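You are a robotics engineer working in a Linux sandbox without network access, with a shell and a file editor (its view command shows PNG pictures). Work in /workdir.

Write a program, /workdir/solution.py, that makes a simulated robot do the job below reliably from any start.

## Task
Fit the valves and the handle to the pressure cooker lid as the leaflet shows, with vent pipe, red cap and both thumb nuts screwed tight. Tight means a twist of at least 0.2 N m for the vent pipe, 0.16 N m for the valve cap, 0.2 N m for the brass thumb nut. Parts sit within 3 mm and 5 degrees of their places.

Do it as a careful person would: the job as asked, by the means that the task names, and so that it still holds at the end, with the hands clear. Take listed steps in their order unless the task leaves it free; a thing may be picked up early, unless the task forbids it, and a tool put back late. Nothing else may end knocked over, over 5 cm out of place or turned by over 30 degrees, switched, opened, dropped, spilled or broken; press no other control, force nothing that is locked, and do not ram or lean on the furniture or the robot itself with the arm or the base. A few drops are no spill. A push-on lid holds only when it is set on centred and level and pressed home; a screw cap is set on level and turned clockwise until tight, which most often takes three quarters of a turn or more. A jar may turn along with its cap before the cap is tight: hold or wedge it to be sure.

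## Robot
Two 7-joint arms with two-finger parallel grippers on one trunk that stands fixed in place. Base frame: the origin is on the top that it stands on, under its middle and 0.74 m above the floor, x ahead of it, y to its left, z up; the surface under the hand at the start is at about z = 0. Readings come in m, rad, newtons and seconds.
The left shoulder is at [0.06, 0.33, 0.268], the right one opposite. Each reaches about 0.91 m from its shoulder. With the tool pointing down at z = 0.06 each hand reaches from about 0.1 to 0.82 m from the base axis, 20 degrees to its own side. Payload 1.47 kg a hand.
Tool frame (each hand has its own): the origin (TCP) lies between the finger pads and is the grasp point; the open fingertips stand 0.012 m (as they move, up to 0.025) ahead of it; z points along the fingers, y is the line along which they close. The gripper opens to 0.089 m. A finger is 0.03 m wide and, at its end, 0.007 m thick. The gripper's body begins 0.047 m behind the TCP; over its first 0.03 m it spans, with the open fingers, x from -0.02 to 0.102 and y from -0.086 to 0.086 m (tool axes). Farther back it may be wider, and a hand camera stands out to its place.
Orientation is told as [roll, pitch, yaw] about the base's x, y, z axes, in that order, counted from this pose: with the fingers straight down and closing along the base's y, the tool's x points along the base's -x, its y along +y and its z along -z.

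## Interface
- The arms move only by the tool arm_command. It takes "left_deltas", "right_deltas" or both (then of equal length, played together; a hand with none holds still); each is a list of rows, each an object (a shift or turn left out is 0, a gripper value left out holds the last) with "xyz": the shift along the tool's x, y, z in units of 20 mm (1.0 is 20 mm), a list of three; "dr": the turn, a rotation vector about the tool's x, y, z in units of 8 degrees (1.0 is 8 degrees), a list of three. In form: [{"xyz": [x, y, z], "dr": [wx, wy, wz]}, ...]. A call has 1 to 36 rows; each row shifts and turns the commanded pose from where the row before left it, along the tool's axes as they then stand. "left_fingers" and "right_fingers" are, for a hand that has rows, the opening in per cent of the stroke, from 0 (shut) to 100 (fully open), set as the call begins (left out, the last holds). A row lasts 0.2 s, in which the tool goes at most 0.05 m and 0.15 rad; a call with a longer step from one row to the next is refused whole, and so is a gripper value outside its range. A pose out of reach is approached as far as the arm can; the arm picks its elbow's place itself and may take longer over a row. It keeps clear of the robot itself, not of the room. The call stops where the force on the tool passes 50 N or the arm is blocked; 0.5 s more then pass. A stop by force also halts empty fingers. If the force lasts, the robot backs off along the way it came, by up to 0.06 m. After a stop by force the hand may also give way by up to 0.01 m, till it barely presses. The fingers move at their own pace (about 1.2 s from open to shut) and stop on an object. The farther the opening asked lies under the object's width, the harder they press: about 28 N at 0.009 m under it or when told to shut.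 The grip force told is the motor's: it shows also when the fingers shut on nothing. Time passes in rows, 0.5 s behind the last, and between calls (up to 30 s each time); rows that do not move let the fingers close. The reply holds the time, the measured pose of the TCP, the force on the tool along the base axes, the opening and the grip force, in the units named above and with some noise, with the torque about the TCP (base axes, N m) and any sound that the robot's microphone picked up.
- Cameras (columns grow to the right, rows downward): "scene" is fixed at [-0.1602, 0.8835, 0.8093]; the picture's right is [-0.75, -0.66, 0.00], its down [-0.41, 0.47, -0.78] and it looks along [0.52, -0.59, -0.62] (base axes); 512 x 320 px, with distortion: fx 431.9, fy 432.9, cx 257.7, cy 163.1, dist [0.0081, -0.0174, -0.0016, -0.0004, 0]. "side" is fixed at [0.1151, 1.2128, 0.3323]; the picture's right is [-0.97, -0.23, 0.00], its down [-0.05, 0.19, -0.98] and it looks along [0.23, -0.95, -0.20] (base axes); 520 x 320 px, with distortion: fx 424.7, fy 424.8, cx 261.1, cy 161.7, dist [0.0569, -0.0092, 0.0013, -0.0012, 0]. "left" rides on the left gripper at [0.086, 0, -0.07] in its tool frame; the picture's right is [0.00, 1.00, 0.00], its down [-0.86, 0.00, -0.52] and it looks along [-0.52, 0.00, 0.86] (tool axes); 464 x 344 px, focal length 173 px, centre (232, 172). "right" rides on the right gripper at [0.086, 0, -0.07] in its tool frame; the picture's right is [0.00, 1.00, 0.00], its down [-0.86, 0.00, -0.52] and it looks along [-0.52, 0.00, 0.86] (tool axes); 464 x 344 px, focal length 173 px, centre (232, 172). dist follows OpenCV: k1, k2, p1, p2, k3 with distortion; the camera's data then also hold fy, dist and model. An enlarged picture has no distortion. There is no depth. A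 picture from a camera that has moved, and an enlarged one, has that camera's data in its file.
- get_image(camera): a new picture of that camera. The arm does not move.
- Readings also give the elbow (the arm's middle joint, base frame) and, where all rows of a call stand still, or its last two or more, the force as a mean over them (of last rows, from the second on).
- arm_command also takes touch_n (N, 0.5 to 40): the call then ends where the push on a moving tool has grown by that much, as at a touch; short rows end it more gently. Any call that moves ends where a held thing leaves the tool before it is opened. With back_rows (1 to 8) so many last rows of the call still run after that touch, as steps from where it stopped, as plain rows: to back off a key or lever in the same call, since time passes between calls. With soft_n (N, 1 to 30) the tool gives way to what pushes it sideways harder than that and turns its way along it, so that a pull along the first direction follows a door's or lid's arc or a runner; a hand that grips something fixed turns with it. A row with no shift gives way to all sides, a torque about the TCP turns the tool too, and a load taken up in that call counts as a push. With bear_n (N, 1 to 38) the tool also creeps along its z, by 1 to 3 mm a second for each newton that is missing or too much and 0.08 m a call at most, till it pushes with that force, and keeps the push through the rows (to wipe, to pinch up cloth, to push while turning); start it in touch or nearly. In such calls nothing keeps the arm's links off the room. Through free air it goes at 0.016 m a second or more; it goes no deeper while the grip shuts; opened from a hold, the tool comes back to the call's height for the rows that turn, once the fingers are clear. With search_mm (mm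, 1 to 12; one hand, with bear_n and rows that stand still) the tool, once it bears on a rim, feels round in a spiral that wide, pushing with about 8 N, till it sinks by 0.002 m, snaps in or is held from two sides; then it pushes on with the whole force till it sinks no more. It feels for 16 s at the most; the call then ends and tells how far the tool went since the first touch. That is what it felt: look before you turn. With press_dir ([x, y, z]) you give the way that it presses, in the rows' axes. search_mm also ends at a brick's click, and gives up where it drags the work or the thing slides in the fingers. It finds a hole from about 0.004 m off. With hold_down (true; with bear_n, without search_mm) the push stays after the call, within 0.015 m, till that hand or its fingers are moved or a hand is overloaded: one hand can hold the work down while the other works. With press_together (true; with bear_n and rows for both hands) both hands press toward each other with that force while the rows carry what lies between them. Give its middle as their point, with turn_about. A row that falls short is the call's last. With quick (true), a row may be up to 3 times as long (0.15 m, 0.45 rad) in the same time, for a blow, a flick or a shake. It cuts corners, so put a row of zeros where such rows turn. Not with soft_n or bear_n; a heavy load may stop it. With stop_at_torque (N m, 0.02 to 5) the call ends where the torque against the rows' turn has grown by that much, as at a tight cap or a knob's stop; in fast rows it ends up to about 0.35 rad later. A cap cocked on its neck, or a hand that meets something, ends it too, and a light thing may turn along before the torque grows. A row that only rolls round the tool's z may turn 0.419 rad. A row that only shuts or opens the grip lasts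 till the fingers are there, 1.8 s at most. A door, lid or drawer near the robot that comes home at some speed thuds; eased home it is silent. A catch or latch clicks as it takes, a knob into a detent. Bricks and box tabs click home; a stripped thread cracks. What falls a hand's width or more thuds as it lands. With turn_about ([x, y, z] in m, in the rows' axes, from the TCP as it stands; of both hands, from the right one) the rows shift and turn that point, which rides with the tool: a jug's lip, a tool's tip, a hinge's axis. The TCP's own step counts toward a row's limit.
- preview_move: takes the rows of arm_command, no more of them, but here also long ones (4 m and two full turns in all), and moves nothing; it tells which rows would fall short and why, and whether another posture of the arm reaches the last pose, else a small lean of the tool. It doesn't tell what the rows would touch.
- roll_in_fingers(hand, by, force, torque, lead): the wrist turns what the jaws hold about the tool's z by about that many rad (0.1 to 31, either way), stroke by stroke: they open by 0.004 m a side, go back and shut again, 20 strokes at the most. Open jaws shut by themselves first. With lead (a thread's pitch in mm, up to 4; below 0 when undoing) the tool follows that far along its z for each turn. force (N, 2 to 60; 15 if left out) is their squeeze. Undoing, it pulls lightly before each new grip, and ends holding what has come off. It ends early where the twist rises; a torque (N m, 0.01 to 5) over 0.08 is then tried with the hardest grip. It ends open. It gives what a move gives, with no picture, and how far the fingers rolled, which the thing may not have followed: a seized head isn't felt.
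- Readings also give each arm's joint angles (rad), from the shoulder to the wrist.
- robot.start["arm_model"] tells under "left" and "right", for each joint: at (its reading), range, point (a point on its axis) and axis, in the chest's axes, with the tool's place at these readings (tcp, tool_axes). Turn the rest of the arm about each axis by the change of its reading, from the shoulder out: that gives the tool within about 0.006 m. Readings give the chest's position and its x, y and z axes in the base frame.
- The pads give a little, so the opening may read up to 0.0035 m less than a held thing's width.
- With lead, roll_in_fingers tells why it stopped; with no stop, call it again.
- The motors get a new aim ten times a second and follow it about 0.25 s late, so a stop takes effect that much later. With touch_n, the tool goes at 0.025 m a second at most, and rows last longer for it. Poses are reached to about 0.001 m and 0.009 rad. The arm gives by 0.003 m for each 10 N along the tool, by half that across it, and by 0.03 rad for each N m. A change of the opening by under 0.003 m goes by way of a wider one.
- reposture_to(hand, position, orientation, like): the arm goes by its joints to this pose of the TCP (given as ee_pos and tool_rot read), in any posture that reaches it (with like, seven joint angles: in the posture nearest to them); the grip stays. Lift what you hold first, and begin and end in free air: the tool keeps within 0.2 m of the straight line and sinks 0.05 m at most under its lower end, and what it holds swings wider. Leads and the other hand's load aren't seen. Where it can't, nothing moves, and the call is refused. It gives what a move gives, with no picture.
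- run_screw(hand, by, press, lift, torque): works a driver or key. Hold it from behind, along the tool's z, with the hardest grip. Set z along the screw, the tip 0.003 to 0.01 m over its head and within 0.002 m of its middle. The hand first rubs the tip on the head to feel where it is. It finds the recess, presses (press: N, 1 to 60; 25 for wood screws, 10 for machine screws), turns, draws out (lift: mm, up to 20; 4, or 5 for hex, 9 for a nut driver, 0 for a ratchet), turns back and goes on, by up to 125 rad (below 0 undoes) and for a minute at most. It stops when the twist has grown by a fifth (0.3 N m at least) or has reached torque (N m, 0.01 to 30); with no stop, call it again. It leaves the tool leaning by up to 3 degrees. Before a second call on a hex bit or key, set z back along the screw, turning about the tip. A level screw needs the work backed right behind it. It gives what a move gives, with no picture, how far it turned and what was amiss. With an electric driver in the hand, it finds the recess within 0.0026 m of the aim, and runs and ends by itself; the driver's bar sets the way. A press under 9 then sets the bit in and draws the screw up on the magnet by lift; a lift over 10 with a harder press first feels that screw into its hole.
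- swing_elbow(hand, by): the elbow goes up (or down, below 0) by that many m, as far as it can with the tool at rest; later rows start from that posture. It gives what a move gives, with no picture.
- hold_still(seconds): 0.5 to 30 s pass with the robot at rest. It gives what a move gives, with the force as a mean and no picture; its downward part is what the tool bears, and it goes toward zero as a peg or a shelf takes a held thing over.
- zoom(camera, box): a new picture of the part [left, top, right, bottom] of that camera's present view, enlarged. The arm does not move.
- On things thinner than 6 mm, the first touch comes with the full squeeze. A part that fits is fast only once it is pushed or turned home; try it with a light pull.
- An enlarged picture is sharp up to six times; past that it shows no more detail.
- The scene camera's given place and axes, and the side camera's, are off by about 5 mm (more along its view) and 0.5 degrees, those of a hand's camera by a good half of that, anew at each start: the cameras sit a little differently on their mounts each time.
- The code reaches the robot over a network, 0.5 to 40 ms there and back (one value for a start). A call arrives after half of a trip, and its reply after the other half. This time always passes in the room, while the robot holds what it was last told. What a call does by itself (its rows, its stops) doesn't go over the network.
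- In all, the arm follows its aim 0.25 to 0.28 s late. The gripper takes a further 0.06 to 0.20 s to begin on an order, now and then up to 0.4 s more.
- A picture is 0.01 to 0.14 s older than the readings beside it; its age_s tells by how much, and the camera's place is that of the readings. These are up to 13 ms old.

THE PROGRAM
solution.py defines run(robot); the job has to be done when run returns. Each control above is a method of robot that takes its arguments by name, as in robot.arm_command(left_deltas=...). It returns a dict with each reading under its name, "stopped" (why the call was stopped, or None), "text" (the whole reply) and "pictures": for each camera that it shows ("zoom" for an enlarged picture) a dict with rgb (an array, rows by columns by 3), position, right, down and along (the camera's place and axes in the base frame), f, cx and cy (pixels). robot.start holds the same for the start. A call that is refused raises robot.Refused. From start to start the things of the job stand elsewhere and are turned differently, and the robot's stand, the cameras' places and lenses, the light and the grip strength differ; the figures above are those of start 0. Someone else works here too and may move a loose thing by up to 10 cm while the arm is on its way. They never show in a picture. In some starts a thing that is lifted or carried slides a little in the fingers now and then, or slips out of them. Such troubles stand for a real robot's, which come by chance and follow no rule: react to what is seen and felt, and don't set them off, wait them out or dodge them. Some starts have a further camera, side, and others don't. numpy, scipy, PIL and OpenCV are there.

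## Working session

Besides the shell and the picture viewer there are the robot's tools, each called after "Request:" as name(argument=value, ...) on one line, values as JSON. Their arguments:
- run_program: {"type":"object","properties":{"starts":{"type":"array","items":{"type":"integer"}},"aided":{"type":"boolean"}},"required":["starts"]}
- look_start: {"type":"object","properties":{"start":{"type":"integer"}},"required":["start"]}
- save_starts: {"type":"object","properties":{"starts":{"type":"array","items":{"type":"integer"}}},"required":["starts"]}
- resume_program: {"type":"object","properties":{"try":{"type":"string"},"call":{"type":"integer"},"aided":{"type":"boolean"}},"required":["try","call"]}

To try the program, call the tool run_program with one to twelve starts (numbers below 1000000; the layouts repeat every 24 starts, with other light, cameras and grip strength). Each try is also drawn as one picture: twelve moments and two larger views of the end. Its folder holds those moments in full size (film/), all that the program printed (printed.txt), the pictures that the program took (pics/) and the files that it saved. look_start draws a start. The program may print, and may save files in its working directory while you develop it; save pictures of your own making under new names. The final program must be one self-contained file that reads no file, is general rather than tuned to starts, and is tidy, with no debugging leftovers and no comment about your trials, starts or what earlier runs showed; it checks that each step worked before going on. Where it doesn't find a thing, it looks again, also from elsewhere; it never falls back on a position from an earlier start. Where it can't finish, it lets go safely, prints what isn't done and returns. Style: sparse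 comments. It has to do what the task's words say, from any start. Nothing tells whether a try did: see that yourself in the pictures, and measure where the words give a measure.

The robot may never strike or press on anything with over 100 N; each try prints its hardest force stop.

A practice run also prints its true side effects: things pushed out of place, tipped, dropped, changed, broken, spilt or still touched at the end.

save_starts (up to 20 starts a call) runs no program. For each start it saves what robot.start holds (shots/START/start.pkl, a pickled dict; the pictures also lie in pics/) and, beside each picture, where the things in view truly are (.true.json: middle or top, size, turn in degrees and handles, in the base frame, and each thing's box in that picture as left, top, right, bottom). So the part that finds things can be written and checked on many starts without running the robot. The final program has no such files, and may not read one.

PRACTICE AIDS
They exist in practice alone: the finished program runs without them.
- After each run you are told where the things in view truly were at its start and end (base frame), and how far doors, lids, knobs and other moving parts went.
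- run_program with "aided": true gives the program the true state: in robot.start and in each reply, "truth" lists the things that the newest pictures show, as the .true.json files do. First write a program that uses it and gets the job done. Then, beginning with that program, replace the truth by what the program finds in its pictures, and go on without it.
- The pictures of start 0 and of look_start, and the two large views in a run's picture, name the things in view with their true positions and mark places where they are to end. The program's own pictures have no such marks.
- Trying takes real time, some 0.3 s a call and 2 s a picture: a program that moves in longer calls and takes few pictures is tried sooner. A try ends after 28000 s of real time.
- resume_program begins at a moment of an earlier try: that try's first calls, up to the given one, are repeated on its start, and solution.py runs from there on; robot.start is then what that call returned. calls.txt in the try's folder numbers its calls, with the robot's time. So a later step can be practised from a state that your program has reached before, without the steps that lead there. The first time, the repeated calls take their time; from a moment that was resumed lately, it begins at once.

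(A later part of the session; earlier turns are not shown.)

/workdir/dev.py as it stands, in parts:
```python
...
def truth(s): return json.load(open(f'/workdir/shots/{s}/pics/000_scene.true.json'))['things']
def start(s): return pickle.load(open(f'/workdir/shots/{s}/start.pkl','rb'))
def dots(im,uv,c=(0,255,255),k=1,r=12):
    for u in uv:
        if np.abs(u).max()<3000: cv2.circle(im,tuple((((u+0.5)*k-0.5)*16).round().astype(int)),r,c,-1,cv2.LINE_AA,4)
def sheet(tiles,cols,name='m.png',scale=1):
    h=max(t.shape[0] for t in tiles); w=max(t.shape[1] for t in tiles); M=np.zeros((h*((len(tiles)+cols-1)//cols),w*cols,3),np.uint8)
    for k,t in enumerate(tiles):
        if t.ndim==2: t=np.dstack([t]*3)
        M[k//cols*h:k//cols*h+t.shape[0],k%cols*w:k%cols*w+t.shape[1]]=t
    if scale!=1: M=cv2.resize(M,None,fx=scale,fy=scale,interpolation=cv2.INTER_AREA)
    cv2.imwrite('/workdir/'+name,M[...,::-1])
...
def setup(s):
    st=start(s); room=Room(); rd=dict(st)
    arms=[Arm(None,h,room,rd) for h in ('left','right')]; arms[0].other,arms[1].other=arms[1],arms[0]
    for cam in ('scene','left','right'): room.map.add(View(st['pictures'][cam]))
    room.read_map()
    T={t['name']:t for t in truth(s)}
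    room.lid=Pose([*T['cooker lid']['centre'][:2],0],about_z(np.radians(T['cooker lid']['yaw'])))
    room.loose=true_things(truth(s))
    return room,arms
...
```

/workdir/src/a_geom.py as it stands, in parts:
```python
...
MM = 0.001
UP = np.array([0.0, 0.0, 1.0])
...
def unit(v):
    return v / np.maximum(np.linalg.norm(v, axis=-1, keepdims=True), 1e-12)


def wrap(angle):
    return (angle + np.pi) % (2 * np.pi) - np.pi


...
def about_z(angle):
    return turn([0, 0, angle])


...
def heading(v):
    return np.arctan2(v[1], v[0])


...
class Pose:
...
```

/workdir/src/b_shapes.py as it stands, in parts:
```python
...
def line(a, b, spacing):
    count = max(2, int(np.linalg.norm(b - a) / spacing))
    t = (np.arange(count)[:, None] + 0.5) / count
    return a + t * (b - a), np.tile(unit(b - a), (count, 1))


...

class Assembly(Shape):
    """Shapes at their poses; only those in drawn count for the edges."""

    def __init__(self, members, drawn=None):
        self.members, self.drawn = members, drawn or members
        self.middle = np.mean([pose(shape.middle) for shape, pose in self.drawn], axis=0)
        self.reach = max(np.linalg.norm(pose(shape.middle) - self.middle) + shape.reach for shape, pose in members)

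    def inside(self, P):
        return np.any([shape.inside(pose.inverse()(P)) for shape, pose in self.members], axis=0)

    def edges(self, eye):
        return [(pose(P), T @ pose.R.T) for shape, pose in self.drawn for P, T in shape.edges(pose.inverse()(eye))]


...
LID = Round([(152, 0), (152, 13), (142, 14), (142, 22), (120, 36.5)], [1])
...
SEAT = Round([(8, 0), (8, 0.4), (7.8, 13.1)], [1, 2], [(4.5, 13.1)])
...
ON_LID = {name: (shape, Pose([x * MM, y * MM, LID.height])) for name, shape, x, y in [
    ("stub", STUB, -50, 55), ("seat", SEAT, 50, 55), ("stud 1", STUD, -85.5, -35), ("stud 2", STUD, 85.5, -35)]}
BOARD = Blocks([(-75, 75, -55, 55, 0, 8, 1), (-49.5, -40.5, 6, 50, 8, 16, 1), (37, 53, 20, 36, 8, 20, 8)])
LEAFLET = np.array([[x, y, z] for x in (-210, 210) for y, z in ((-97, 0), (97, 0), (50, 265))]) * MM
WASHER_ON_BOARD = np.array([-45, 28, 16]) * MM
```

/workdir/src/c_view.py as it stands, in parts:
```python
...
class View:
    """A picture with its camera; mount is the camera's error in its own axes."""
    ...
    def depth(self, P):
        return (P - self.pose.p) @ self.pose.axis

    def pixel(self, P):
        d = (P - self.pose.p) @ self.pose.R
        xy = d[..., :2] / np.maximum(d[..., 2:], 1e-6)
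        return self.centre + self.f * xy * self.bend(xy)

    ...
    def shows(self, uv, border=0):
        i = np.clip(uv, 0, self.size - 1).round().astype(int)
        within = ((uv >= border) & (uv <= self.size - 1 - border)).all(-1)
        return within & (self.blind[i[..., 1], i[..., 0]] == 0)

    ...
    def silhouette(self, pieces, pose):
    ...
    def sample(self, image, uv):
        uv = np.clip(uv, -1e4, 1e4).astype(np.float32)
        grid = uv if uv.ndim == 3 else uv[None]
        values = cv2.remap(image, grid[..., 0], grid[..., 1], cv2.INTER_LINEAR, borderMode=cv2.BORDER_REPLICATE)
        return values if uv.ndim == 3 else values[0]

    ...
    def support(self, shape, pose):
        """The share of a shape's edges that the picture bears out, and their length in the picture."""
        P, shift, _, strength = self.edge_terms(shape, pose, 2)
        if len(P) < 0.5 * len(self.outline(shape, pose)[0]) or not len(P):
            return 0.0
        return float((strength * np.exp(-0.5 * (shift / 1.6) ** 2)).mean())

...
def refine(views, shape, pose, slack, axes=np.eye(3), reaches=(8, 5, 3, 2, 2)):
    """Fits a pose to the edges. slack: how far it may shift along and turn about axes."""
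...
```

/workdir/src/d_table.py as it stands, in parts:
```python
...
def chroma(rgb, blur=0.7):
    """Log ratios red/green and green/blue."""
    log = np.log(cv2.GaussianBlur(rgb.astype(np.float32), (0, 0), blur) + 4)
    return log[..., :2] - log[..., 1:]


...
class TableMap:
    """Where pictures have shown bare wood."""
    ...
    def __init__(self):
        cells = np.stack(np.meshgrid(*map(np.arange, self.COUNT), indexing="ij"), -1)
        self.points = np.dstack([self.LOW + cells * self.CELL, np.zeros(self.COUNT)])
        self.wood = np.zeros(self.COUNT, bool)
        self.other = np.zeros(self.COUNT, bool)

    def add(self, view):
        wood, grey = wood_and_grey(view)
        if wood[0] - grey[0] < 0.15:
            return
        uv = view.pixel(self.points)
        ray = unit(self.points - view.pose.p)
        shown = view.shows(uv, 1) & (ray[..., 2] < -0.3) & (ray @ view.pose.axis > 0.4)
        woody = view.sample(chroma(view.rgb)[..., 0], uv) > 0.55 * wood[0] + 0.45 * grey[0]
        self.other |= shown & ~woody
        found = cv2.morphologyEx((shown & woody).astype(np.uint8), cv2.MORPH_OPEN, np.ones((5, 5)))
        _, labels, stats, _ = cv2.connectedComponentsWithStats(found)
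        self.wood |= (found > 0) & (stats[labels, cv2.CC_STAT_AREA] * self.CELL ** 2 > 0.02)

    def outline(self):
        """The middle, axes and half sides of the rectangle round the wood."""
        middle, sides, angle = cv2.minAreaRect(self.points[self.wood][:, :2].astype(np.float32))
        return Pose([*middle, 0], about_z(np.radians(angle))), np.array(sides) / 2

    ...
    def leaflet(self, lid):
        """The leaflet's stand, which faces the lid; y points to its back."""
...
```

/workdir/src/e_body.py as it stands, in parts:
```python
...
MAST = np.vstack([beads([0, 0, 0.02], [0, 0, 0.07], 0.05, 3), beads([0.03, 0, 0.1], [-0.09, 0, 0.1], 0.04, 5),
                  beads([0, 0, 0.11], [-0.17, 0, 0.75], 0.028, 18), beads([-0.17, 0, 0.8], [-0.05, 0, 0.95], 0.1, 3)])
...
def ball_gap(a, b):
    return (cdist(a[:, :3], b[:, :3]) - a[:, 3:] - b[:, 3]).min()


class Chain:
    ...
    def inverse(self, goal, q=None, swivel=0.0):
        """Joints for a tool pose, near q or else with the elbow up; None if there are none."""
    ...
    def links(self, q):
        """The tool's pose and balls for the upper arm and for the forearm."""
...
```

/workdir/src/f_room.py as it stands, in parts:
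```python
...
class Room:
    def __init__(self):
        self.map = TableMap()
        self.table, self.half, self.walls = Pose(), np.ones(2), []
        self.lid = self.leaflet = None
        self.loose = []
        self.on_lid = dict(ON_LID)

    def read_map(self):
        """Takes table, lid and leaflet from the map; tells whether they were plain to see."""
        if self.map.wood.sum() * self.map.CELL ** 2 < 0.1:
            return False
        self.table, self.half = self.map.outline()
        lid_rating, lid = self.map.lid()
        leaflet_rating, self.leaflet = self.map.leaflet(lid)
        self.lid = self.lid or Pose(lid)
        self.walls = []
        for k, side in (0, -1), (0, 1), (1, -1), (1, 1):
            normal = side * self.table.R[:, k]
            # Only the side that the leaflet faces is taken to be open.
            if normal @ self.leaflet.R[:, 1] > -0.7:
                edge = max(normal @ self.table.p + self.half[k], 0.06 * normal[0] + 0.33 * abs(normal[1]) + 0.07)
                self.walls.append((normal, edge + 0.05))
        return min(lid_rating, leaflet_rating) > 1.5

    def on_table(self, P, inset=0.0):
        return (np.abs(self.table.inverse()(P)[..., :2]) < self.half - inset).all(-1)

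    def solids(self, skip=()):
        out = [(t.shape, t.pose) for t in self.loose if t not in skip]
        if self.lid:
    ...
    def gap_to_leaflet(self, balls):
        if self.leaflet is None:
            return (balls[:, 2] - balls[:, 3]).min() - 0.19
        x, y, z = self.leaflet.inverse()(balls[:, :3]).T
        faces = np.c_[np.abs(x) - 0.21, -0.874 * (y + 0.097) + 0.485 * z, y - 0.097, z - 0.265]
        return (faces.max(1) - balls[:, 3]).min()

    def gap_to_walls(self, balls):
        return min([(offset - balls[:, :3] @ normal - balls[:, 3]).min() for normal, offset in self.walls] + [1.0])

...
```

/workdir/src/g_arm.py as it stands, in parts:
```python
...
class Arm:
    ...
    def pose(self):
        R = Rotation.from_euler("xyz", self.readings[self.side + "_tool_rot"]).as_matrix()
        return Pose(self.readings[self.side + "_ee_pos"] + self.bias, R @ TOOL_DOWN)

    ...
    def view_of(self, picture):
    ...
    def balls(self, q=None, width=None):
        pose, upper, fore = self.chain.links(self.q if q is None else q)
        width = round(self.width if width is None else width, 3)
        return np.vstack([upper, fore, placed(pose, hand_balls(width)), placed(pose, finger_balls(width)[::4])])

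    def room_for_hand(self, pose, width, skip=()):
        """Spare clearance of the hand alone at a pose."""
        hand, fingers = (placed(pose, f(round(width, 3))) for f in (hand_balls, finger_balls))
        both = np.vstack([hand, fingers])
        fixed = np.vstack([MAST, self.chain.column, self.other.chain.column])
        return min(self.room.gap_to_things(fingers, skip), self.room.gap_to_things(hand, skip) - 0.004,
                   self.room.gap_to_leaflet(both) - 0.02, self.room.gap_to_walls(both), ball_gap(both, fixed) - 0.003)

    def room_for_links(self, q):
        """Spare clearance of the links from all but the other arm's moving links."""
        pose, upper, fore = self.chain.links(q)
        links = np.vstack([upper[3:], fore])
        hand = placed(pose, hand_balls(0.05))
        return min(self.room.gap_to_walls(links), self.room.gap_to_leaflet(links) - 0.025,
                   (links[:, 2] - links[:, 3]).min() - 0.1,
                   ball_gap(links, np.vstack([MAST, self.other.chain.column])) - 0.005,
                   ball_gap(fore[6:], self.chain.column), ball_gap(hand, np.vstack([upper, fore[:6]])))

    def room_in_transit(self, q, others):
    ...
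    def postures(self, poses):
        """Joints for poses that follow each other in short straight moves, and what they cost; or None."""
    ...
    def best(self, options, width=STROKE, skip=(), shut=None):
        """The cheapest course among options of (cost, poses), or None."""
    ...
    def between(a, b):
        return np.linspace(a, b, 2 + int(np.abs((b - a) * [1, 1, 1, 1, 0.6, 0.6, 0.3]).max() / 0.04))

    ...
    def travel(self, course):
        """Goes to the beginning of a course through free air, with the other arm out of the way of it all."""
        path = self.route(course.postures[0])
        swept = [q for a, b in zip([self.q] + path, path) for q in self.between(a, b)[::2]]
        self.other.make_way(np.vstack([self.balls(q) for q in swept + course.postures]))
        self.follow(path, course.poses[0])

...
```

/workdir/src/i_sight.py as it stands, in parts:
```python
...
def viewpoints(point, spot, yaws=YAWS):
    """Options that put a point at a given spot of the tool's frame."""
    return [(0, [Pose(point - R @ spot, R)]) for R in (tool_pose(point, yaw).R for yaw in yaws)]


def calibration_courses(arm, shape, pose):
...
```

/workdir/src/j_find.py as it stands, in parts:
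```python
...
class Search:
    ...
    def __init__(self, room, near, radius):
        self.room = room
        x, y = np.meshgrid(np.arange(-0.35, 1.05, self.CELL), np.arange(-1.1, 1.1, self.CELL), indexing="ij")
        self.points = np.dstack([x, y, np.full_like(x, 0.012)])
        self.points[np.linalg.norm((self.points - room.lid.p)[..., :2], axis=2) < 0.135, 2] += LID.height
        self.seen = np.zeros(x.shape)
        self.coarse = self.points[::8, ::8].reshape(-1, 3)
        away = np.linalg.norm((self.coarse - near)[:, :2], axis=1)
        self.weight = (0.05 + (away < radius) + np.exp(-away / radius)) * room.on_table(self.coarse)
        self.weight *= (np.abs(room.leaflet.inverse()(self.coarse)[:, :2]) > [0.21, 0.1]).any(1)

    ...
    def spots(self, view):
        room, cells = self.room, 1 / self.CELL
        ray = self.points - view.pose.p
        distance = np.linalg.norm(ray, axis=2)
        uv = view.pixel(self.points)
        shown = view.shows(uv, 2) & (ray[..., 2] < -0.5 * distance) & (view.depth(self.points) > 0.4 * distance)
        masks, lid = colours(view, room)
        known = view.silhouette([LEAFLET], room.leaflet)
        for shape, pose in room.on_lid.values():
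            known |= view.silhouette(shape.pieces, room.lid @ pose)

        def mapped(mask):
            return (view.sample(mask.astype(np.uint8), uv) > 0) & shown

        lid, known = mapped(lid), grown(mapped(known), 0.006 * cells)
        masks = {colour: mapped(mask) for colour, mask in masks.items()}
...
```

View /workdir/runs/014_start7/film.png

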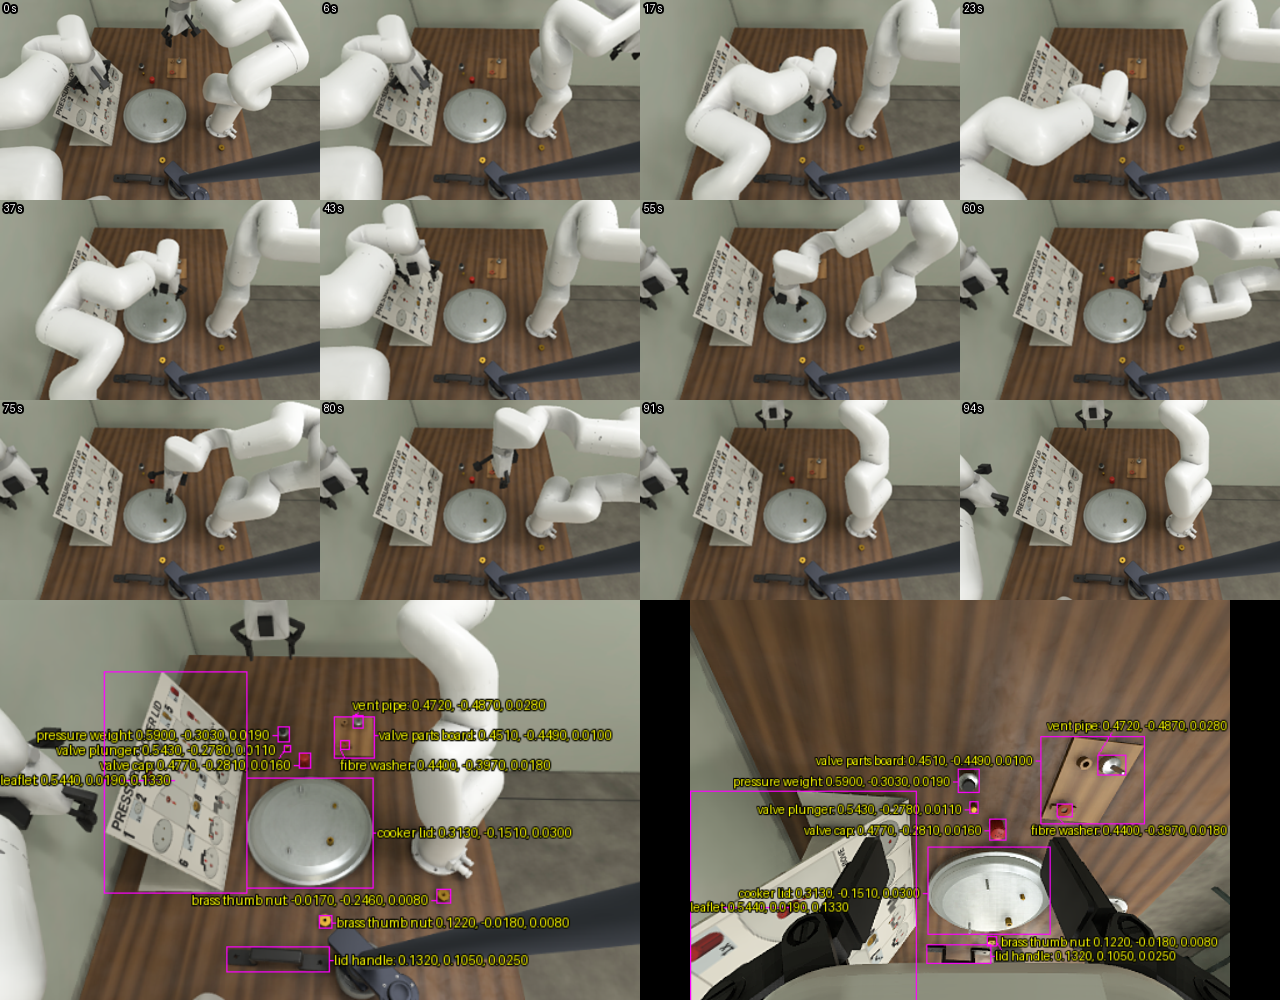

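```bash
cd /workdir
python3 - <<'E'
exec(open('/workdir/dev.py').read())
tiles=[]
for s in (7,3,0):
    room,arms=setup(s); st=start(s)
    print(s,'table',room.table.p,np.degrees(heading(room.table.R[:,0])),room.half,[(n[:2],round(o,3)) for n,o in room.walls])
    print(' leaflet',room.leaflet.p, [ (t['centre'],t['yaw']) for t in truth(s) if t['name']=='leaflet'])
    for n,o in room.walls: print('  tcp gap',o-n@np.array([.444,.245,.337]))
    for cam in ('scene','side','left','right'):
        if cam not in st['pictures']: continue
        v=View(st['pictures'][cam]); im=cv2.resize(v.rgb,None,fx=1,fy=1)
        c=np.array([[-1,-1],[1,-1],[1,1],[-1,1],[-1,-1]])*room.half
        P=np.vstack([np.linspace([*a,0],[*b,0],60) for a,b in zip(c,c[1:])]); P=room.table(P); P=P[v.depth(P)>0.05]
        dots(im,v.pixel(P),r=10)
        for i,(n,o) in enumerate(room.walls):
            for m,p in room.walls[i+1:]:
                if abs(n@m)<0.5:
                    P=np.linspace(n*o+m*p-0.7*UP,n*o+m*p+0.7*UP,60); P=P[v.depth(P)>0.05]; dots(im,v.pixel(P),(255,0,0),r=10)
        tiles.append(im)
sheet(tiles,4)
E
```

```text
7 table [ 0.413 -0.25   0.   ] 45.23577880859375 [0.434 0.527] [(array([0.704, 0.71 ]), np.float64(0.598)), (array([ 0.71 , -0.704]), np.float64(1.046)), (array([-0.71 ,  0.704]), np.float64(0.31))]
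 leaflet [0.545 0.02  0.   ] [([0.544, 0.019, 0.133], -45.0)]
  tcp gap 0.11131697646566213
  tcp gap 0.9034795812851674
  tcp gap 0.4525003081685381
3 table [ 0.441 -0.211  0.   ] 45.0 [0.435 0.599] [(array([0.707, 0.707]), np.float64(0.648)), (array([ 0.707, -0.707]), np.float64(1.111)), (array([-0.707,  0.707]), np.float64(0.311))]
 leaflet [0.62  0.025 0.   ] [([0.604, 0.043, 0.133], -45.0)]
  tcp gap 0.16030874190545852
  tcp gap 0.9699459363286463
  tcp gap 0.45163308037649086
0 table [0.369 0.203 0.   ] 89.63272094726562 [0.648 0.435] [(array([-0.006, -1.   ]), np.float64(0.492)), (array([0.006, 1.   ]), np.float64(0.904)), (array([ 1.   , -0.006]), np.float64(0.852))]
 leaflet [0.68 0.18 0.  ] [([0.673, 0.184, 0.133], -93.0)]
  tcp gap 0.7402038301744305
  tcp gap 0.6559875045499959
  tcp gap 0.4100311837826992
```

View /workdir/m.png

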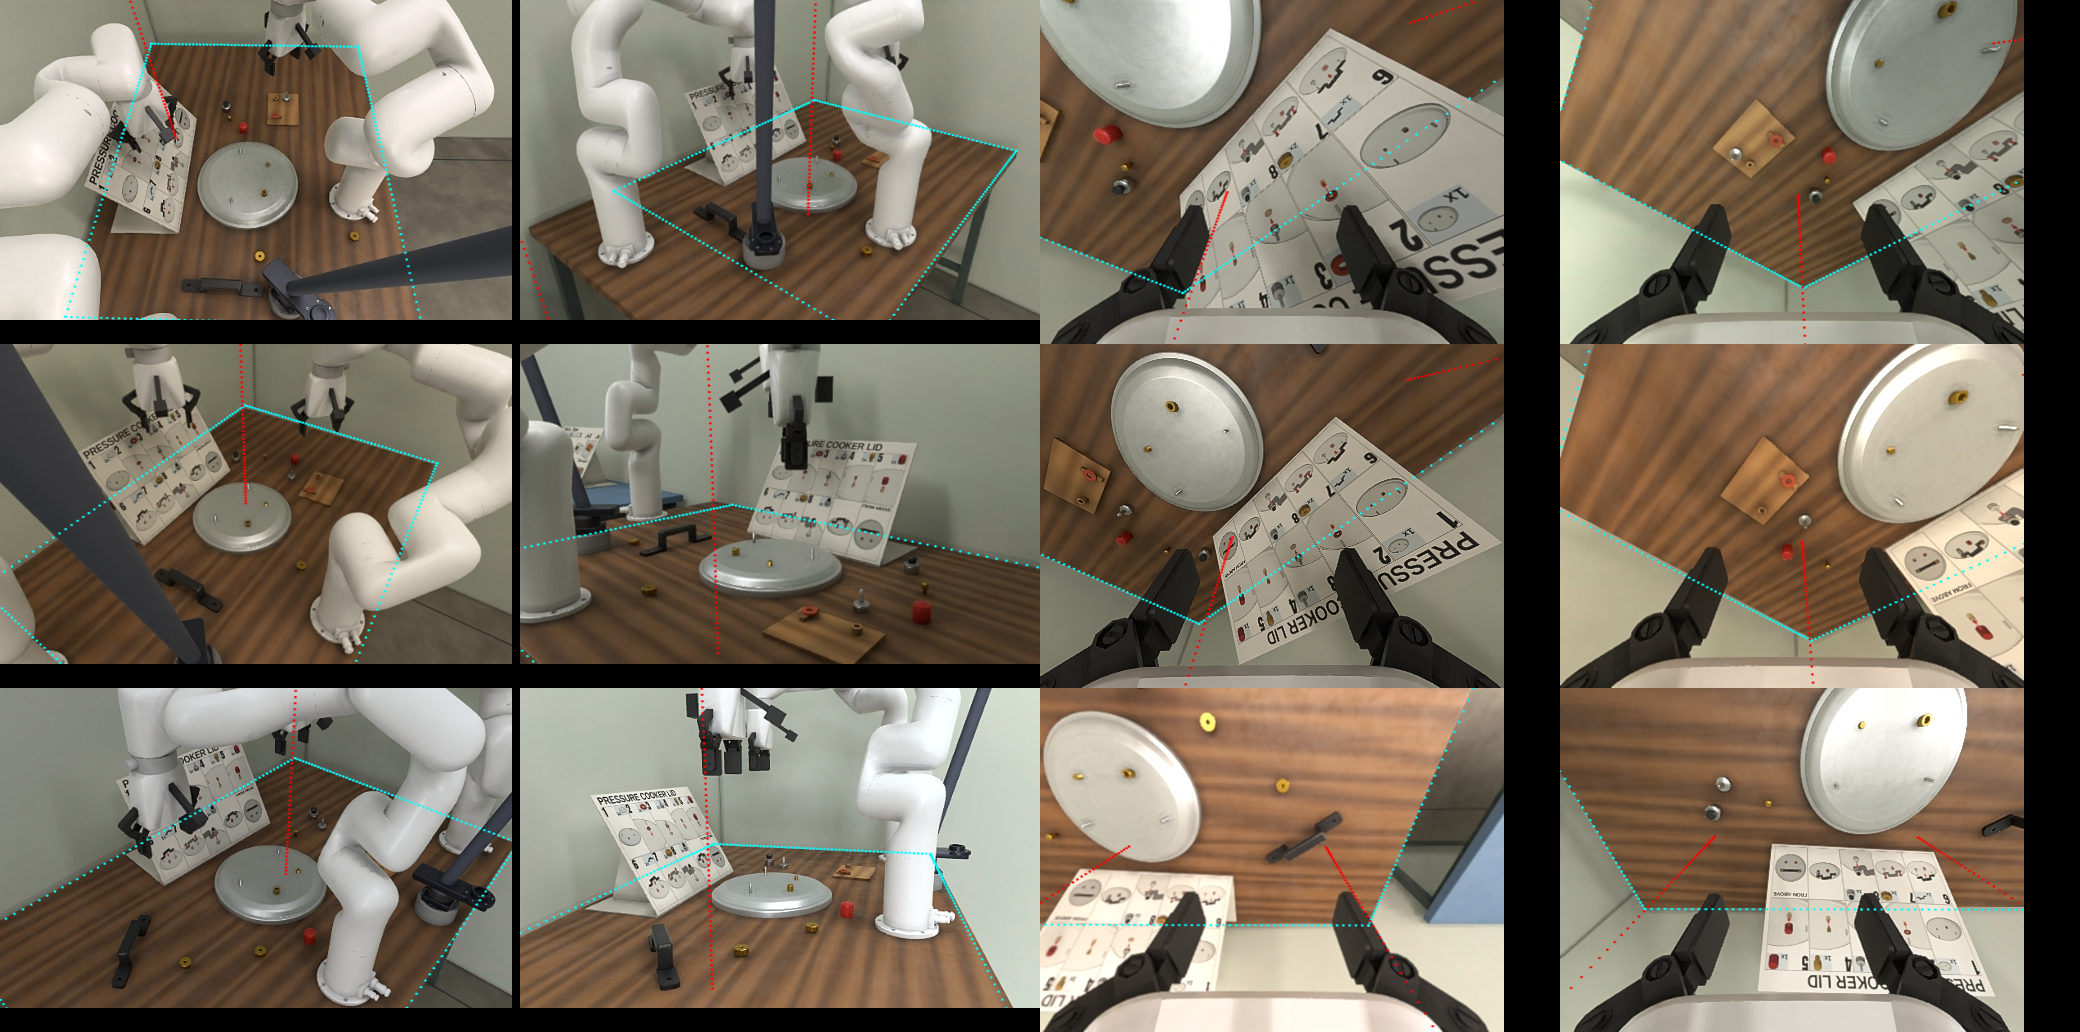

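```bash
cd /workdir; cat >> dev.py <<'E'
def views(run,s):
    d=pickle.load(open(f'/workdir/runs/{run:03d}_start{s}/data.pkl','rb')); out=[]
    for e in d['views']:
        R=e['pose'][1]
        v=View(dict(rgb=e['rgb'],f=e['f'][0],cx=e['centre'][0]+.5,cy=e['centre'][1]+.5,right=R[:,0],down=R[:,1],along=R[:,2],position=e['pose'][0]))
        v.blind,v.wood,v.grey,v.tag,v.spot=e['blind'],e['wood'],e['grey'],e['tag'],e.get('spot'); out.append(v)
    return out,Pose(*d['lid'])
E
python3 - <<'E'
exec(open('/workdir/dev.py').read())
tiles=[]
for s in range(12):
    room,arms=setup(s); st=start(s)
    vs=[View(st['pictures'][c]) for c in ('scene','side','left','right') if c in st['pictures']]+[v for v in views(14,s)[0] if v.tag=='wide']
    back=room.leaflet.R[:,1]; n=max((w for w in room.walls),key=lambda w:w[0]@back); right=np.cross(n[0],UP); m=max(room.walls,key=lambda w:w[0]@right)
    a,b=np.meshgrid(np.arange(-0.06,0.25,0.002),np.arange(-0.06,0.25,0.002),indexing='ij')
    C=(n[1]-0.05+a)[...,None]*n[0]+(m[1]-0.05+b)[...,None]*m[0]
    tot=np.zeros(a.shape)
    for v in vs:
        g=v.smooth[...,1]; ridge=np.clip(cv2.GaussianBlur(g,(0,0),3)-g,0,0.03); c=chroma(v.rgb)[...,0]; ok=(np.abs(g-cv2.medianBlur(g,5))<0.05)&(c<0.12)&(cv2.dilate(g,np.ones((9,9)))-cv2.erode(g,np.ones((9,9)))<0.45)
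        for z in np.arange(-0.2,0.5,0.01):
            P=C+z*UP; uv=v.pixel(P); tot+=v.sample(ridge*ok,uv)*v.shows(uv,2)*(v.depth(P)>0.05)
    i=np.unravel_index(tot.argmax(),tot.shape); print(s,'back',a[i].round(3),'side',b[i].round(3),tot.max().round(2),'half',room.half)
    tiles.append((tot/tot.max()*255).astype(np.uint8))
sheet(tiles,6)
E
```

```text
0 back 0.014 side 0.108 1.73 half [0.648 0.435]
1 back 0.028 side 0.182 0.6 half [0.433 0.652]
2 back 0.022 side 0.128 2.08 half [0.433 0.642]
3 back 0.024 side 0.112 2.46 half [0.435 0.599]
4 back 0.014 side 0.09 1.94 half [0.449 0.666]
5 back 0.008 side 0.114 1.58 half [0.656 0.437]
6 back 0.034 side 0.134 2.23 half [0.435 0.647]
7 back 0.038 side 0.154 1.8 half [0.434 0.527]
8 back -0.06 side 0.074 0.84 half [0.433 0.652]
9 back -0.02 side 0.088 1.25 half [0.441 0.666]
10 back -0.042 side 0.026 0.59 half [0.433 0.661]
11 back -0.056 side 0.006 1.87 half [0.442 0.654]
```

View /workdir/m.png

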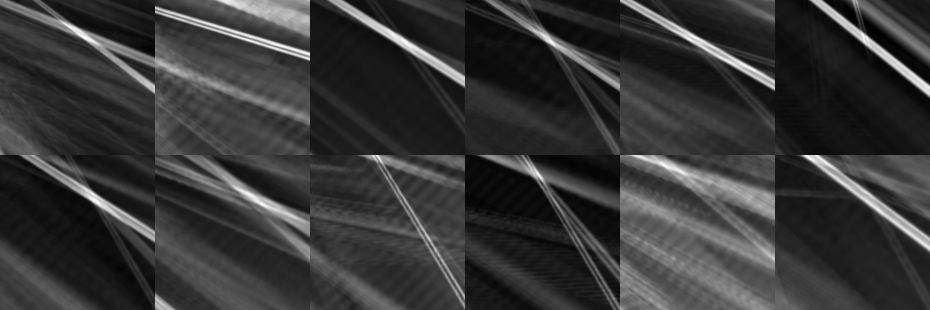

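```bash
cd /workdir; python3 - <<'E'
p='src/d_table.py'; t=open(p).read()
t=t.replace('''        self.other = np.zeros(self.COUNT, bool)
''','''        self.other = np.zeros(self.COUNT, bool)
        self.sure = np.zeros(self.COUNT, bool)
''')
t=t.replace('''        self.wood |= (found > 0) & (stats[labels, cv2.CC_STAT_AREA] * self.CELL ** 2 > 0.02)
''','''        found = (found > 0) & (stats[labels, cv2.CC_STAT_AREA] * self.CELL ** 2 > 0.02)
        self.wood |= found
        doubt = 0.007 * view.pose.p[2] / np.maximum(ray[..., 2] ** 2, 0.09)
        self.sure |= cv2.distanceTransform(found.astype(np.uint8), cv2.DIST_L2, 3) * self.CELL > doubt
''')
t=t.replace("cv2.minAreaRect(self.points[self.wood]","cv2.minAreaRect(self.points[self.sure]")
open(p,'w').write(t)
p='src/f_room.py'; t=open(p).read()
a=t.index('    def read_map'); b=t.index('    def on_table')
t=t[:a]+'''    def read_map(self):
        """Takes lid and leaflet from the map; tells whether they were plain to see."""
        if self.map.sure.sum() * self.map.CELL ** 2 < 0.1:
            return False
        lid_rating, lid = self.map.lid()
        leaflet_rating, self.leaflet = self.map.leaflet(lid)
        self.lid = Pose(lid)
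        self.set_walls()
        return min(lid_rating, leaflet_rating) > 1.5

    def set_walls(self):
        """Only the side of the table that the leaflet faces is taken to be open."""
        self.table, self.half = self.map.outline()
        self.walls = []
        for k, side in (0, -1), (0, 1), (1, -1), (1, 1):
            normal = side * self.table.R[:, k]
            behind = normal @ self.leaflet.R[:, 1]
            edge = max(normal @ self.table.p + self.half[k], 0.06 * normal[0] + 0.33 * abs(normal[1]) + 0.07)
            if behind > -0.7:
                self.walls.append((normal, edge + (0.005 if behind > 0.7 else 0.08)))

'''+t[b:]
open(p,'w').write(t)
E
cat > t.py <<'E'
exec(open('/workdir/dev.py').read())
class Sheet(Shape):
    def __init__(s,a,b,w):
        s.c=np.array([[-w,*a],[w,*a],[w,*b],[-w,*b]]); s.middle=s.c.mean(0); s.reach=0.26
    def inside(s,P): return np.zeros(P.shape[:-1],bool)
    def edges(s,eye): return [line(a,b,0.006) for a,b in zip(s.c,np.roll(s.c,1,0))]
tiles=[]
for s in range(12):
    room,arms=setup(s); h0=room.half.copy(); p0=room.table.p.copy()
    vs=[v for v in views(14,s)[0] if v.tag=='wide']
    for v in vs: room.map.add(v)
    room.set_walls()
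    T=[t for t in truth(s) if t['name']=='leaflet'][0]; true=Pose([*T['centre'][:2],0],about_z(np.radians(T['yaw'])))
    sh=Sheet((-0.097,0),(0.05,0.265),0.21)
    st=start(s); v0=[a.view_of(st['pictures'][a.side]) for a in arms]
    fit=refine(v0+vs,sh,room.leaflet,np.array([0.02,0.02,0,0,0,0.08]),reaches=(12,8,5,3,2,2))
    print(s,h0,room.half,room.table.p-p0,'leaf',true.inverse()(room.leaflet.p)*1000,true.inverse()(fit.p)*1000,np.degrees(wrap(heading(fit.R[:,0])-heading(true.R[:,0]))).round(1),[round(v.support(sh,fit),2) for v in v0+vs])
    if s<4:
      for v in (v0+vs)[:4]:
        im=v.rgb.copy(); dots(im,v.outline(sh,true)[1],r=10); tiles.append(im)
sheet(tiles,4)
E
python3 t.py
```

```text
0 [0.643 0.426] [0.645 0.43 ] [-0.     0.001  0.   ] leaf [3.628 7.2   0.   ] [-0.249  3.043 -0.   ] -0.4 [0.82, 0.92, 0.0, 0.0, 0.0, 0.0, 0.0, 0.0]
1 [0.425 0.633] [0.431 0.645] [0.001 0.008 0.   ] leaf [-2.807 -0.345  0.   ] [1.501 0.746 0.   ] -0.5 [0.78, 0.0, 0.0, 0.0, 0.0, 0.0, 0.0, 0.0]
2 [0.43  0.633] [0.43  0.637] [-0.003  0.003  0.   ] leaf [-1.414  0.     0.   ] [ 1.721 -0.691  0.   ] -0.2 [0.84, 0.0, 0.0, 0.0]
3 [0.429 0.59 ] [0.433 0.645] [-0.036  0.042  0.   ] leaf [-7.778 -4.95   0.   ] [ 0.394 -2.211 -0.   ] 0.1 [0.72, 0.0, 0.0, 0.0, 0.0, 0.0, 0.0, 0.0]
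4 [0.444 0.652] [0.444 0.653] [0.001 0.    0.   ] leaf [-7.021 -2.951  0.   ] [-0.533 -1.697 -0.   ] 0.4 [0.61, 0.0, 0.0, 0.92, 0.0, 0.0, 0.0, 0.0]
5 [0.649 0.432] [0.653 0.437] [ 0.004 -0.003  0.   ] leaf [-6.364  4.95   0.   ] [-0.017  0.701  0.   ] 0.6 [0.0, 0.68, 0.0, 0.91, 0.0, 0.0, 0.0, 0.0]
6 [0.429 0.638] [0.433 0.643] [-0.003  0.005  0.   ] leaf [-6.919  4.487  0.   ] [-2.069  2.071  0.   ] 0.4 [0.67, 0.0, 0.0, 0.7, 0.89, 0.73, 0.0, 0.0]
7 [0.429 0.524] [0.433 0.636] [-0.082  0.083  0.   ] leaf [-0.     1.414  0.   ] [-0.372  2.028  0.   ] 0.5 [0.78, 0.0, 0.0, 0.0, 0.88]
8 [0.426 0.639] [0.433 0.64 ] [0.005 0.005 0.   ] leaf [-6.4  -2.01  0.  ] [-0.065  0.071  0.   ] -0.4 [0.77, 0.0, 0.0, 0.0, 0.0, 0.0, 0.0, 0.0]
9 [0.432 0.651] [0.434 0.651] [0.002 0.001 0.   ] leaf [-7.215  3.993  0.   ] [-0.479  0.51   0.   ] 0.4 [0.72, 0.0, 0.0, 0.0, 0.0, 0.0, 0.0, 0.0]
10 [0.429 0.648] [0.431 0.652] [ 0.002 -0.004  0.   ] leaf [-14.381  -1.084   0.   ] [-0.668  1.193  0.   ] 0.1 [0.61, 0.86, 0.0, 0.94, 0.0, 0.0, 0.0, 0.0]
11 [0.434 0.645] [0.438 0.649] [-0.     0.006  0.   ] leaf [-8.178  6.093  0.   ] [-0.153 -0.3    0.   ] 0.4 [0.74, 0.0, 0.0, 0.0, 0.0, 0.0, 0.0, 0.0]
```

View /workdir/m.png

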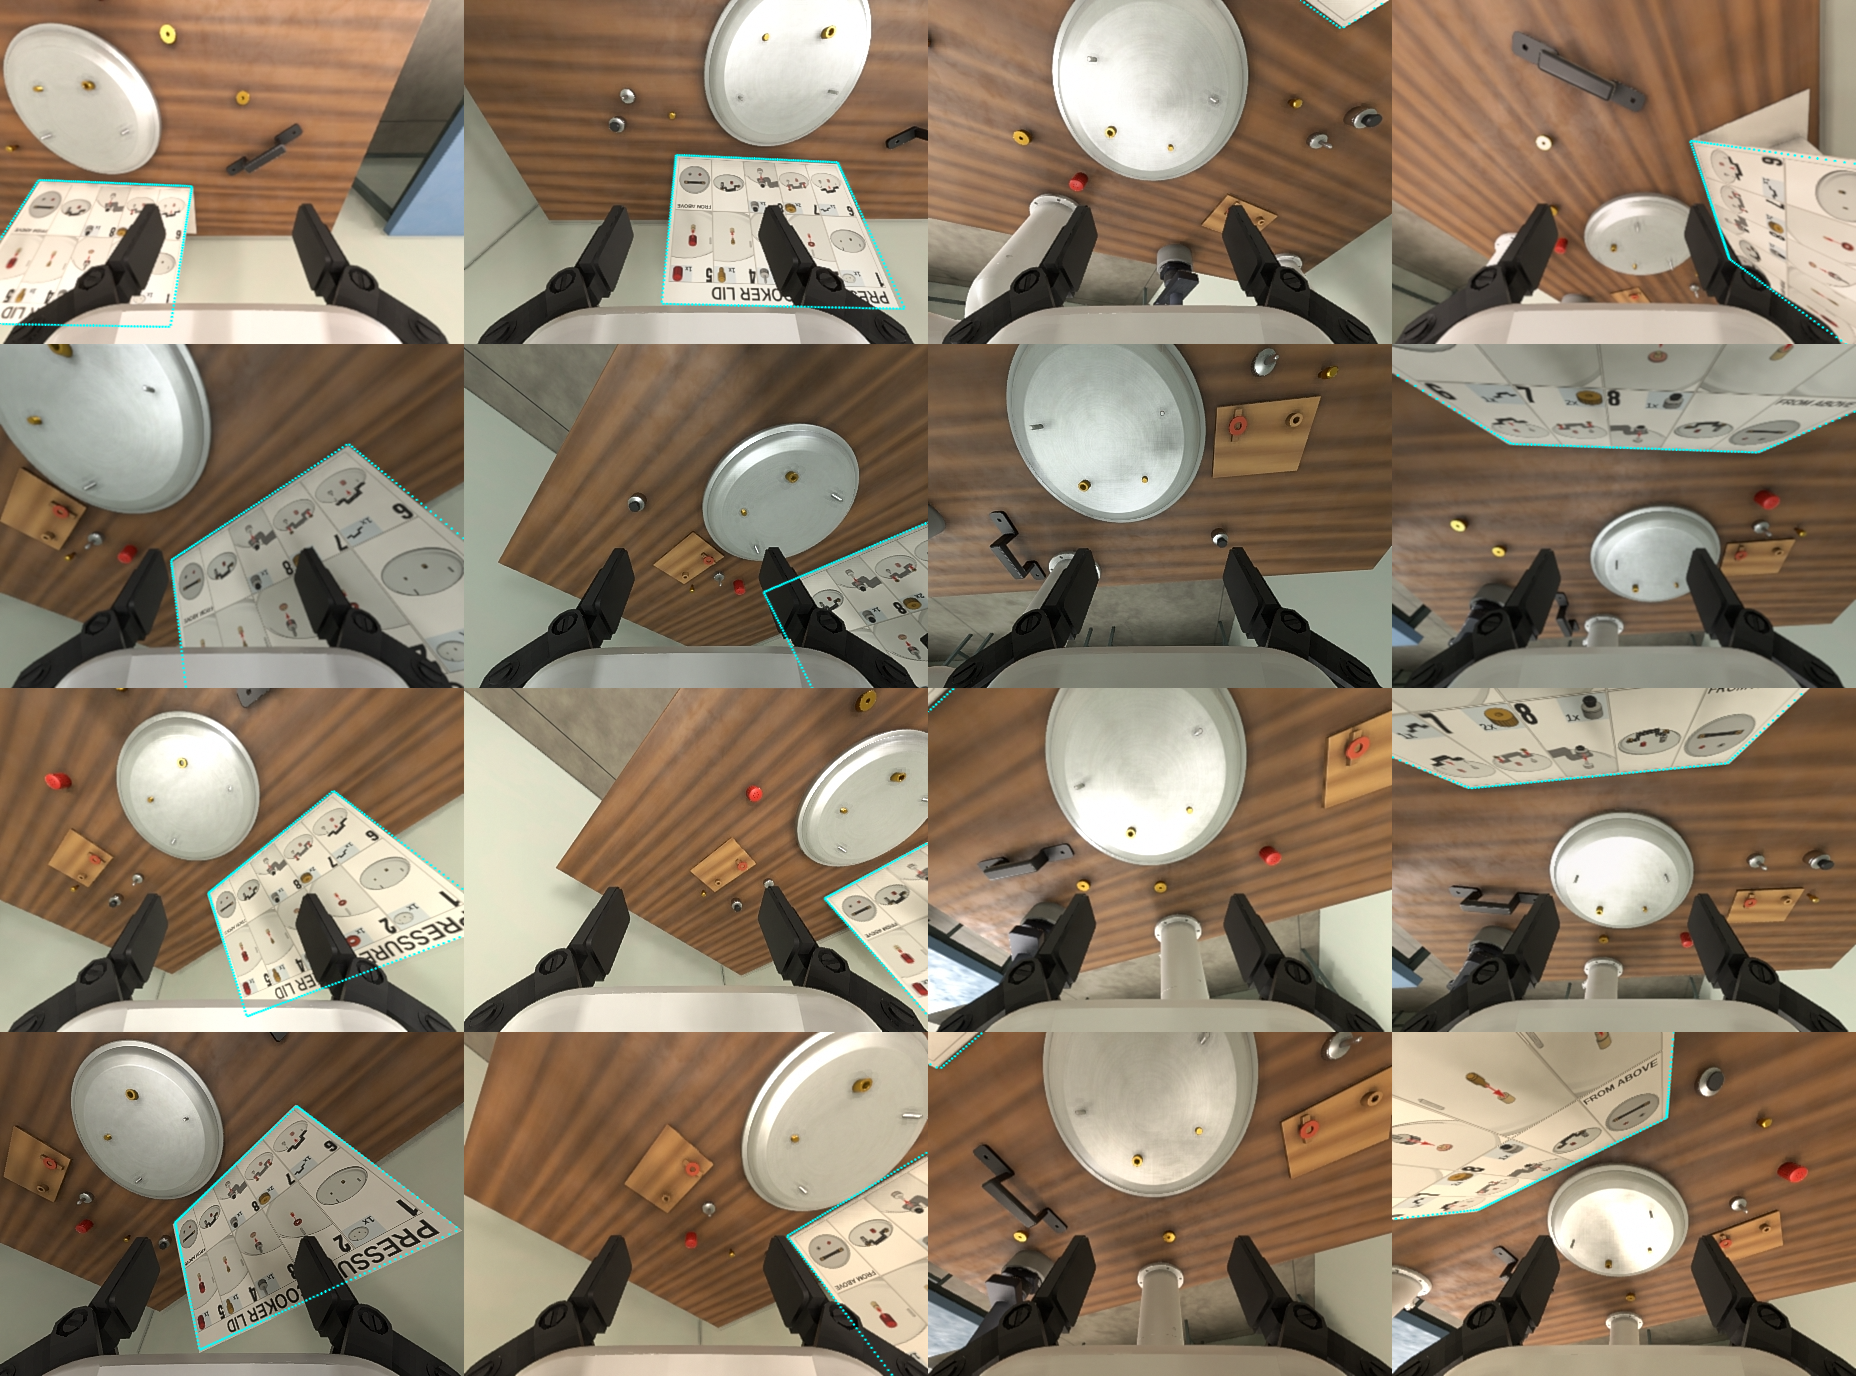

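```bash
cd /workdir; python3 - <<'E'
p='src/b_shapes.py'; t=open(p).read()
t=t.replace('''class Assembly(Shape):''','''class Easel(Shape):
    """A sheet that leans back on its stand."""

    def __init__(self, half_width, half_depth, top):
        self.sheet = np.array([[-half_width, -half_depth, 0], [half_width, -half_depth, 0],
                               [half_width, *top], [-half_width, *top]]) * MM
        self.pieces = [np.vstack([self.sheet, self.sheet[:2] * [1, -1, 1]])]
        self.middle = self.sheet.mean(0)
        self.reach = np.linalg.norm(self.sheet[0] - self.middle)
        self.normal = unit(np.cross(self.sheet[1] - self.sheet[0], self.sheet[3] - self.sheet[0]))

    def distance(self, P):
        return np.max([np.abs(P[..., 0]) - self.sheet[1, 0], (P - self.middle) @ self.normal,
                       P[..., 1] + self.sheet[0, 1], P[..., 2] - self.sheet[2, 2]], axis=0)

    def edges(self, eye):
        return [line(a, b, 6 * MM) for a, b in zip(self.sheet, np.roll(self.sheet, 1, 0))]


class Assembly(Shape):''')
a=t.index('LEAFLET = '); b=t.index('WASHER_ON_BOARD')
t=t[:a]+'LEAFLET = Easel(210, 97, (50, 265))\n'+t[b:]
open(p,'w').write(t)
p='src/f_room.py'; t=open(p).read()
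a=t.index('        x, y, z = self.leaflet.inverse()'); b=t.index('    def gap_to_walls')
t=t[:a]+'''        return (LEAFLET.distance(self.leaflet.inverse()(balls[:, :3])) - balls[:, 3]).min()

'''+t[b:]
t=t.replace("edge + (0.005 if behind > 0.7 else 0.08)","edge + (-0.005 if behind > 0.7 else 0.08)")
t=t.replace('''        self.set_walls()
        return min(''','''        self.add_view()
        return min(''')
t=t.replace('''    def set_walls(self):
        """Only the side of the table that the leaflet faces is taken to be open."""
''','''    def add_view(self, view=None):
        """Brings leaflet and walls up to date; only the side that the leaflet faces is taken to be open."""
        if view:
            self.map.add(view)
            self.views.append(view)
        fit = refine(self.views[-8:], LEAFLET, self.leaflet, np.array([0.02, 0.02, 0, 0, 0, 0.08]),
                     reaches=(12, 8, 5, 3, 2))
        if np.linalg.norm(fit.p - self.leaflet.p) < 0.04:
            self.leaflet = fit
''')
t=t.replace("        self.map = TableMap()\n","        self.map, self.views = TableMap(), []\n")
open(p,'w').write(t)
p='src/j_find.py'; t=open(p).read()
t=t.replace("view.silhouette([LEAFLET], room.leaflet)","view.silhouette(LEAFLET.pieces, room.leaflet)")
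t=t.replace("(np.abs(room.leaflet.inverse()(self.coarse)[:, :2]) > [0.21, 0.1]).any(1)","LEAFLET.distance(room.leaflet.inverse()(self.coarse)) > 0")
open(p,'w').write(t)
p='src/g_arm.py'; t=open(p).read()
t=t.replace("self.room.gap_to_leaflet(both) - 0.02,","self.room.gap_to_leaflet(both) - 0.012,")
t=t.replace("self.room.gap_to_leaflet(links) - 0.025","self.room.gap_to_leaflet(links) - 0.02")
open(p,'w').write(t)
p='dev.py'; t=open(p).read()
t=t.replace("    room.read_map()\n","    room.views=[a.view_of(st['pictures'][a.side]) for a in arms]\n    room.read_map()\n")
t+='''
class Fake:
    class Refused(Exception): pass
    def __init__(s,arms): s.arms={a.side:a for a in arms}; s.n=0; s.len=0
    def reposture_to(s,hand,position,orientation,like):
        s.n+=1; s.len+=np.abs(np.array(like)-s.arms[hand].q).max()
        return {hand+'_joint angles':like,hand+'_ee_pos':np.array(position),hand+'_tool_rot':orientation,'stopped':None}
def fake(s):
    room,arms=setup(s); f=Fake(arms)
    for a in arms: a.robot=f; a.bias=np.zeros(3)
    return room,arms,f
'''
open(p,'w').write(t)
E
cat > t.py <<'E'
exec(open('/workdir/dev.py').read())
for s in (2,5,10):
    room,arms,f=fake(s)
    opts=viewpoints(room.lid(UP * LID.height), np.array([-0.03, 0, 0.22]))
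    c=min((c for c in (a.best(opts) for a in arms) if c),key=lambda c:c.cost); c.arm.travel(c)
    for arm in arms:
        cs=calibration_courses(arm,SEAT,room.lid@ON_LID['seat'][1])
        for c in cs or []:
            try: arm.travel(c)
            except Failed as e:
                print(s,e,arm.q,c.postures[0],arm.pose.p,room.walls)
                for q in arm.between(arm.q,c.postures[0])[::6]:
                    pose,u,fo=arm.chain.links(q); L=np.vstack([u[3:],fo])
                    print(pose.p,np.round([arm.room_in_transit(q,None),arm.room_for_links(q),arm.room_for_hand(pose,0.089),room.gap_to_walls(L),ball_gap(L,MAST)],3))
                break
E
python3 t.py
```

```text
5 no clear way for the left arm [ 2.618 -0.193  0.     1.87   0.     1.465 -1.6  ] [ 0.541 -0.083  0.     2.442  0.     0.783 -1.917] [-0.304  0.12   0.36 ] [(array([-0.703, -0.711, -0.   ]), np.float64(0.42623415830979433)), (array([0.703, 0.711, 0.   ]), np.float64(1.0311442625199787)), (array([ 0.711, -0.703, -0.   ]), np.float64(0.5898488730883695))]
[-0.304  0.12   0.36 ] [0.055 0.055 0.105 0.254 0.06 ]
[-0.248  0.036  0.332] [-0.021 -0.021  0.044  0.233 -0.016]
[-0.171 -0.032  0.305] [-0.045 -0.045 -0.018  0.239 -0.04 ]
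[-0.079 -0.078  0.277] [-0.029 -0.021 -0.029  0.271 -0.016]
[ 0.022 -0.099  0.25 ] [0.025 0.053 0.025 0.327 0.058]
[ 0.124 -0.093  0.223] [0.07  0.094 0.07  0.392 0.13 ]
[ 0.221 -0.061  0.196] [0.091 0.091 0.134 0.346 0.197]
[ 0.305 -0.006  0.171] [0.078 0.088 0.098 0.324 0.25 ]
[0.371 0.068 0.146] [0.077 0.085 0.097 0.329 0.284]
10 no clear way for the right arm [ 2.356 -0.569  0.     2.641  0.     1.07  -0.033] [ 0.517 -0.177  0.     2.54   0.     0.778  1.911] [-0.152 -0.118  0.2  ] [(array([0.713, 0.701, 0.   ]), np.float64(0.5916526616562534)), (array([ 0.701, -0.713, -0.   ]), np.float64(1.117255723620865)), (array([-0.701,  0.713,  0.   ]), np.float64(0.34330953349511145))]
[-0.152 -0.118  0.2  ] [0.043 0.056 0.043 0.277 0.061]
[-0.101 -0.065  0.193] [-0.012 -0.011 -0.012  0.275 -0.006]
[-0.036 -0.025  0.185] [-0.045 -0.023 -0.045  0.291 -0.018]
[ 0.038 -0.001  0.176] [-0.01   0.042 -0.01   0.327  0.047]
[0.119 0.004 0.167] [0.045 0.088 0.046 0.38  0.118]
[ 0.201 -0.011  0.158] [0.087 0.087 0.121 0.412 0.181]
[ 0.278 -0.046  0.148] [0.079 0.085 0.099 0.382 0.244]
[ 0.346 -0.101  0.137] [0.052 0.084 0.071 0.372 0.289]
```

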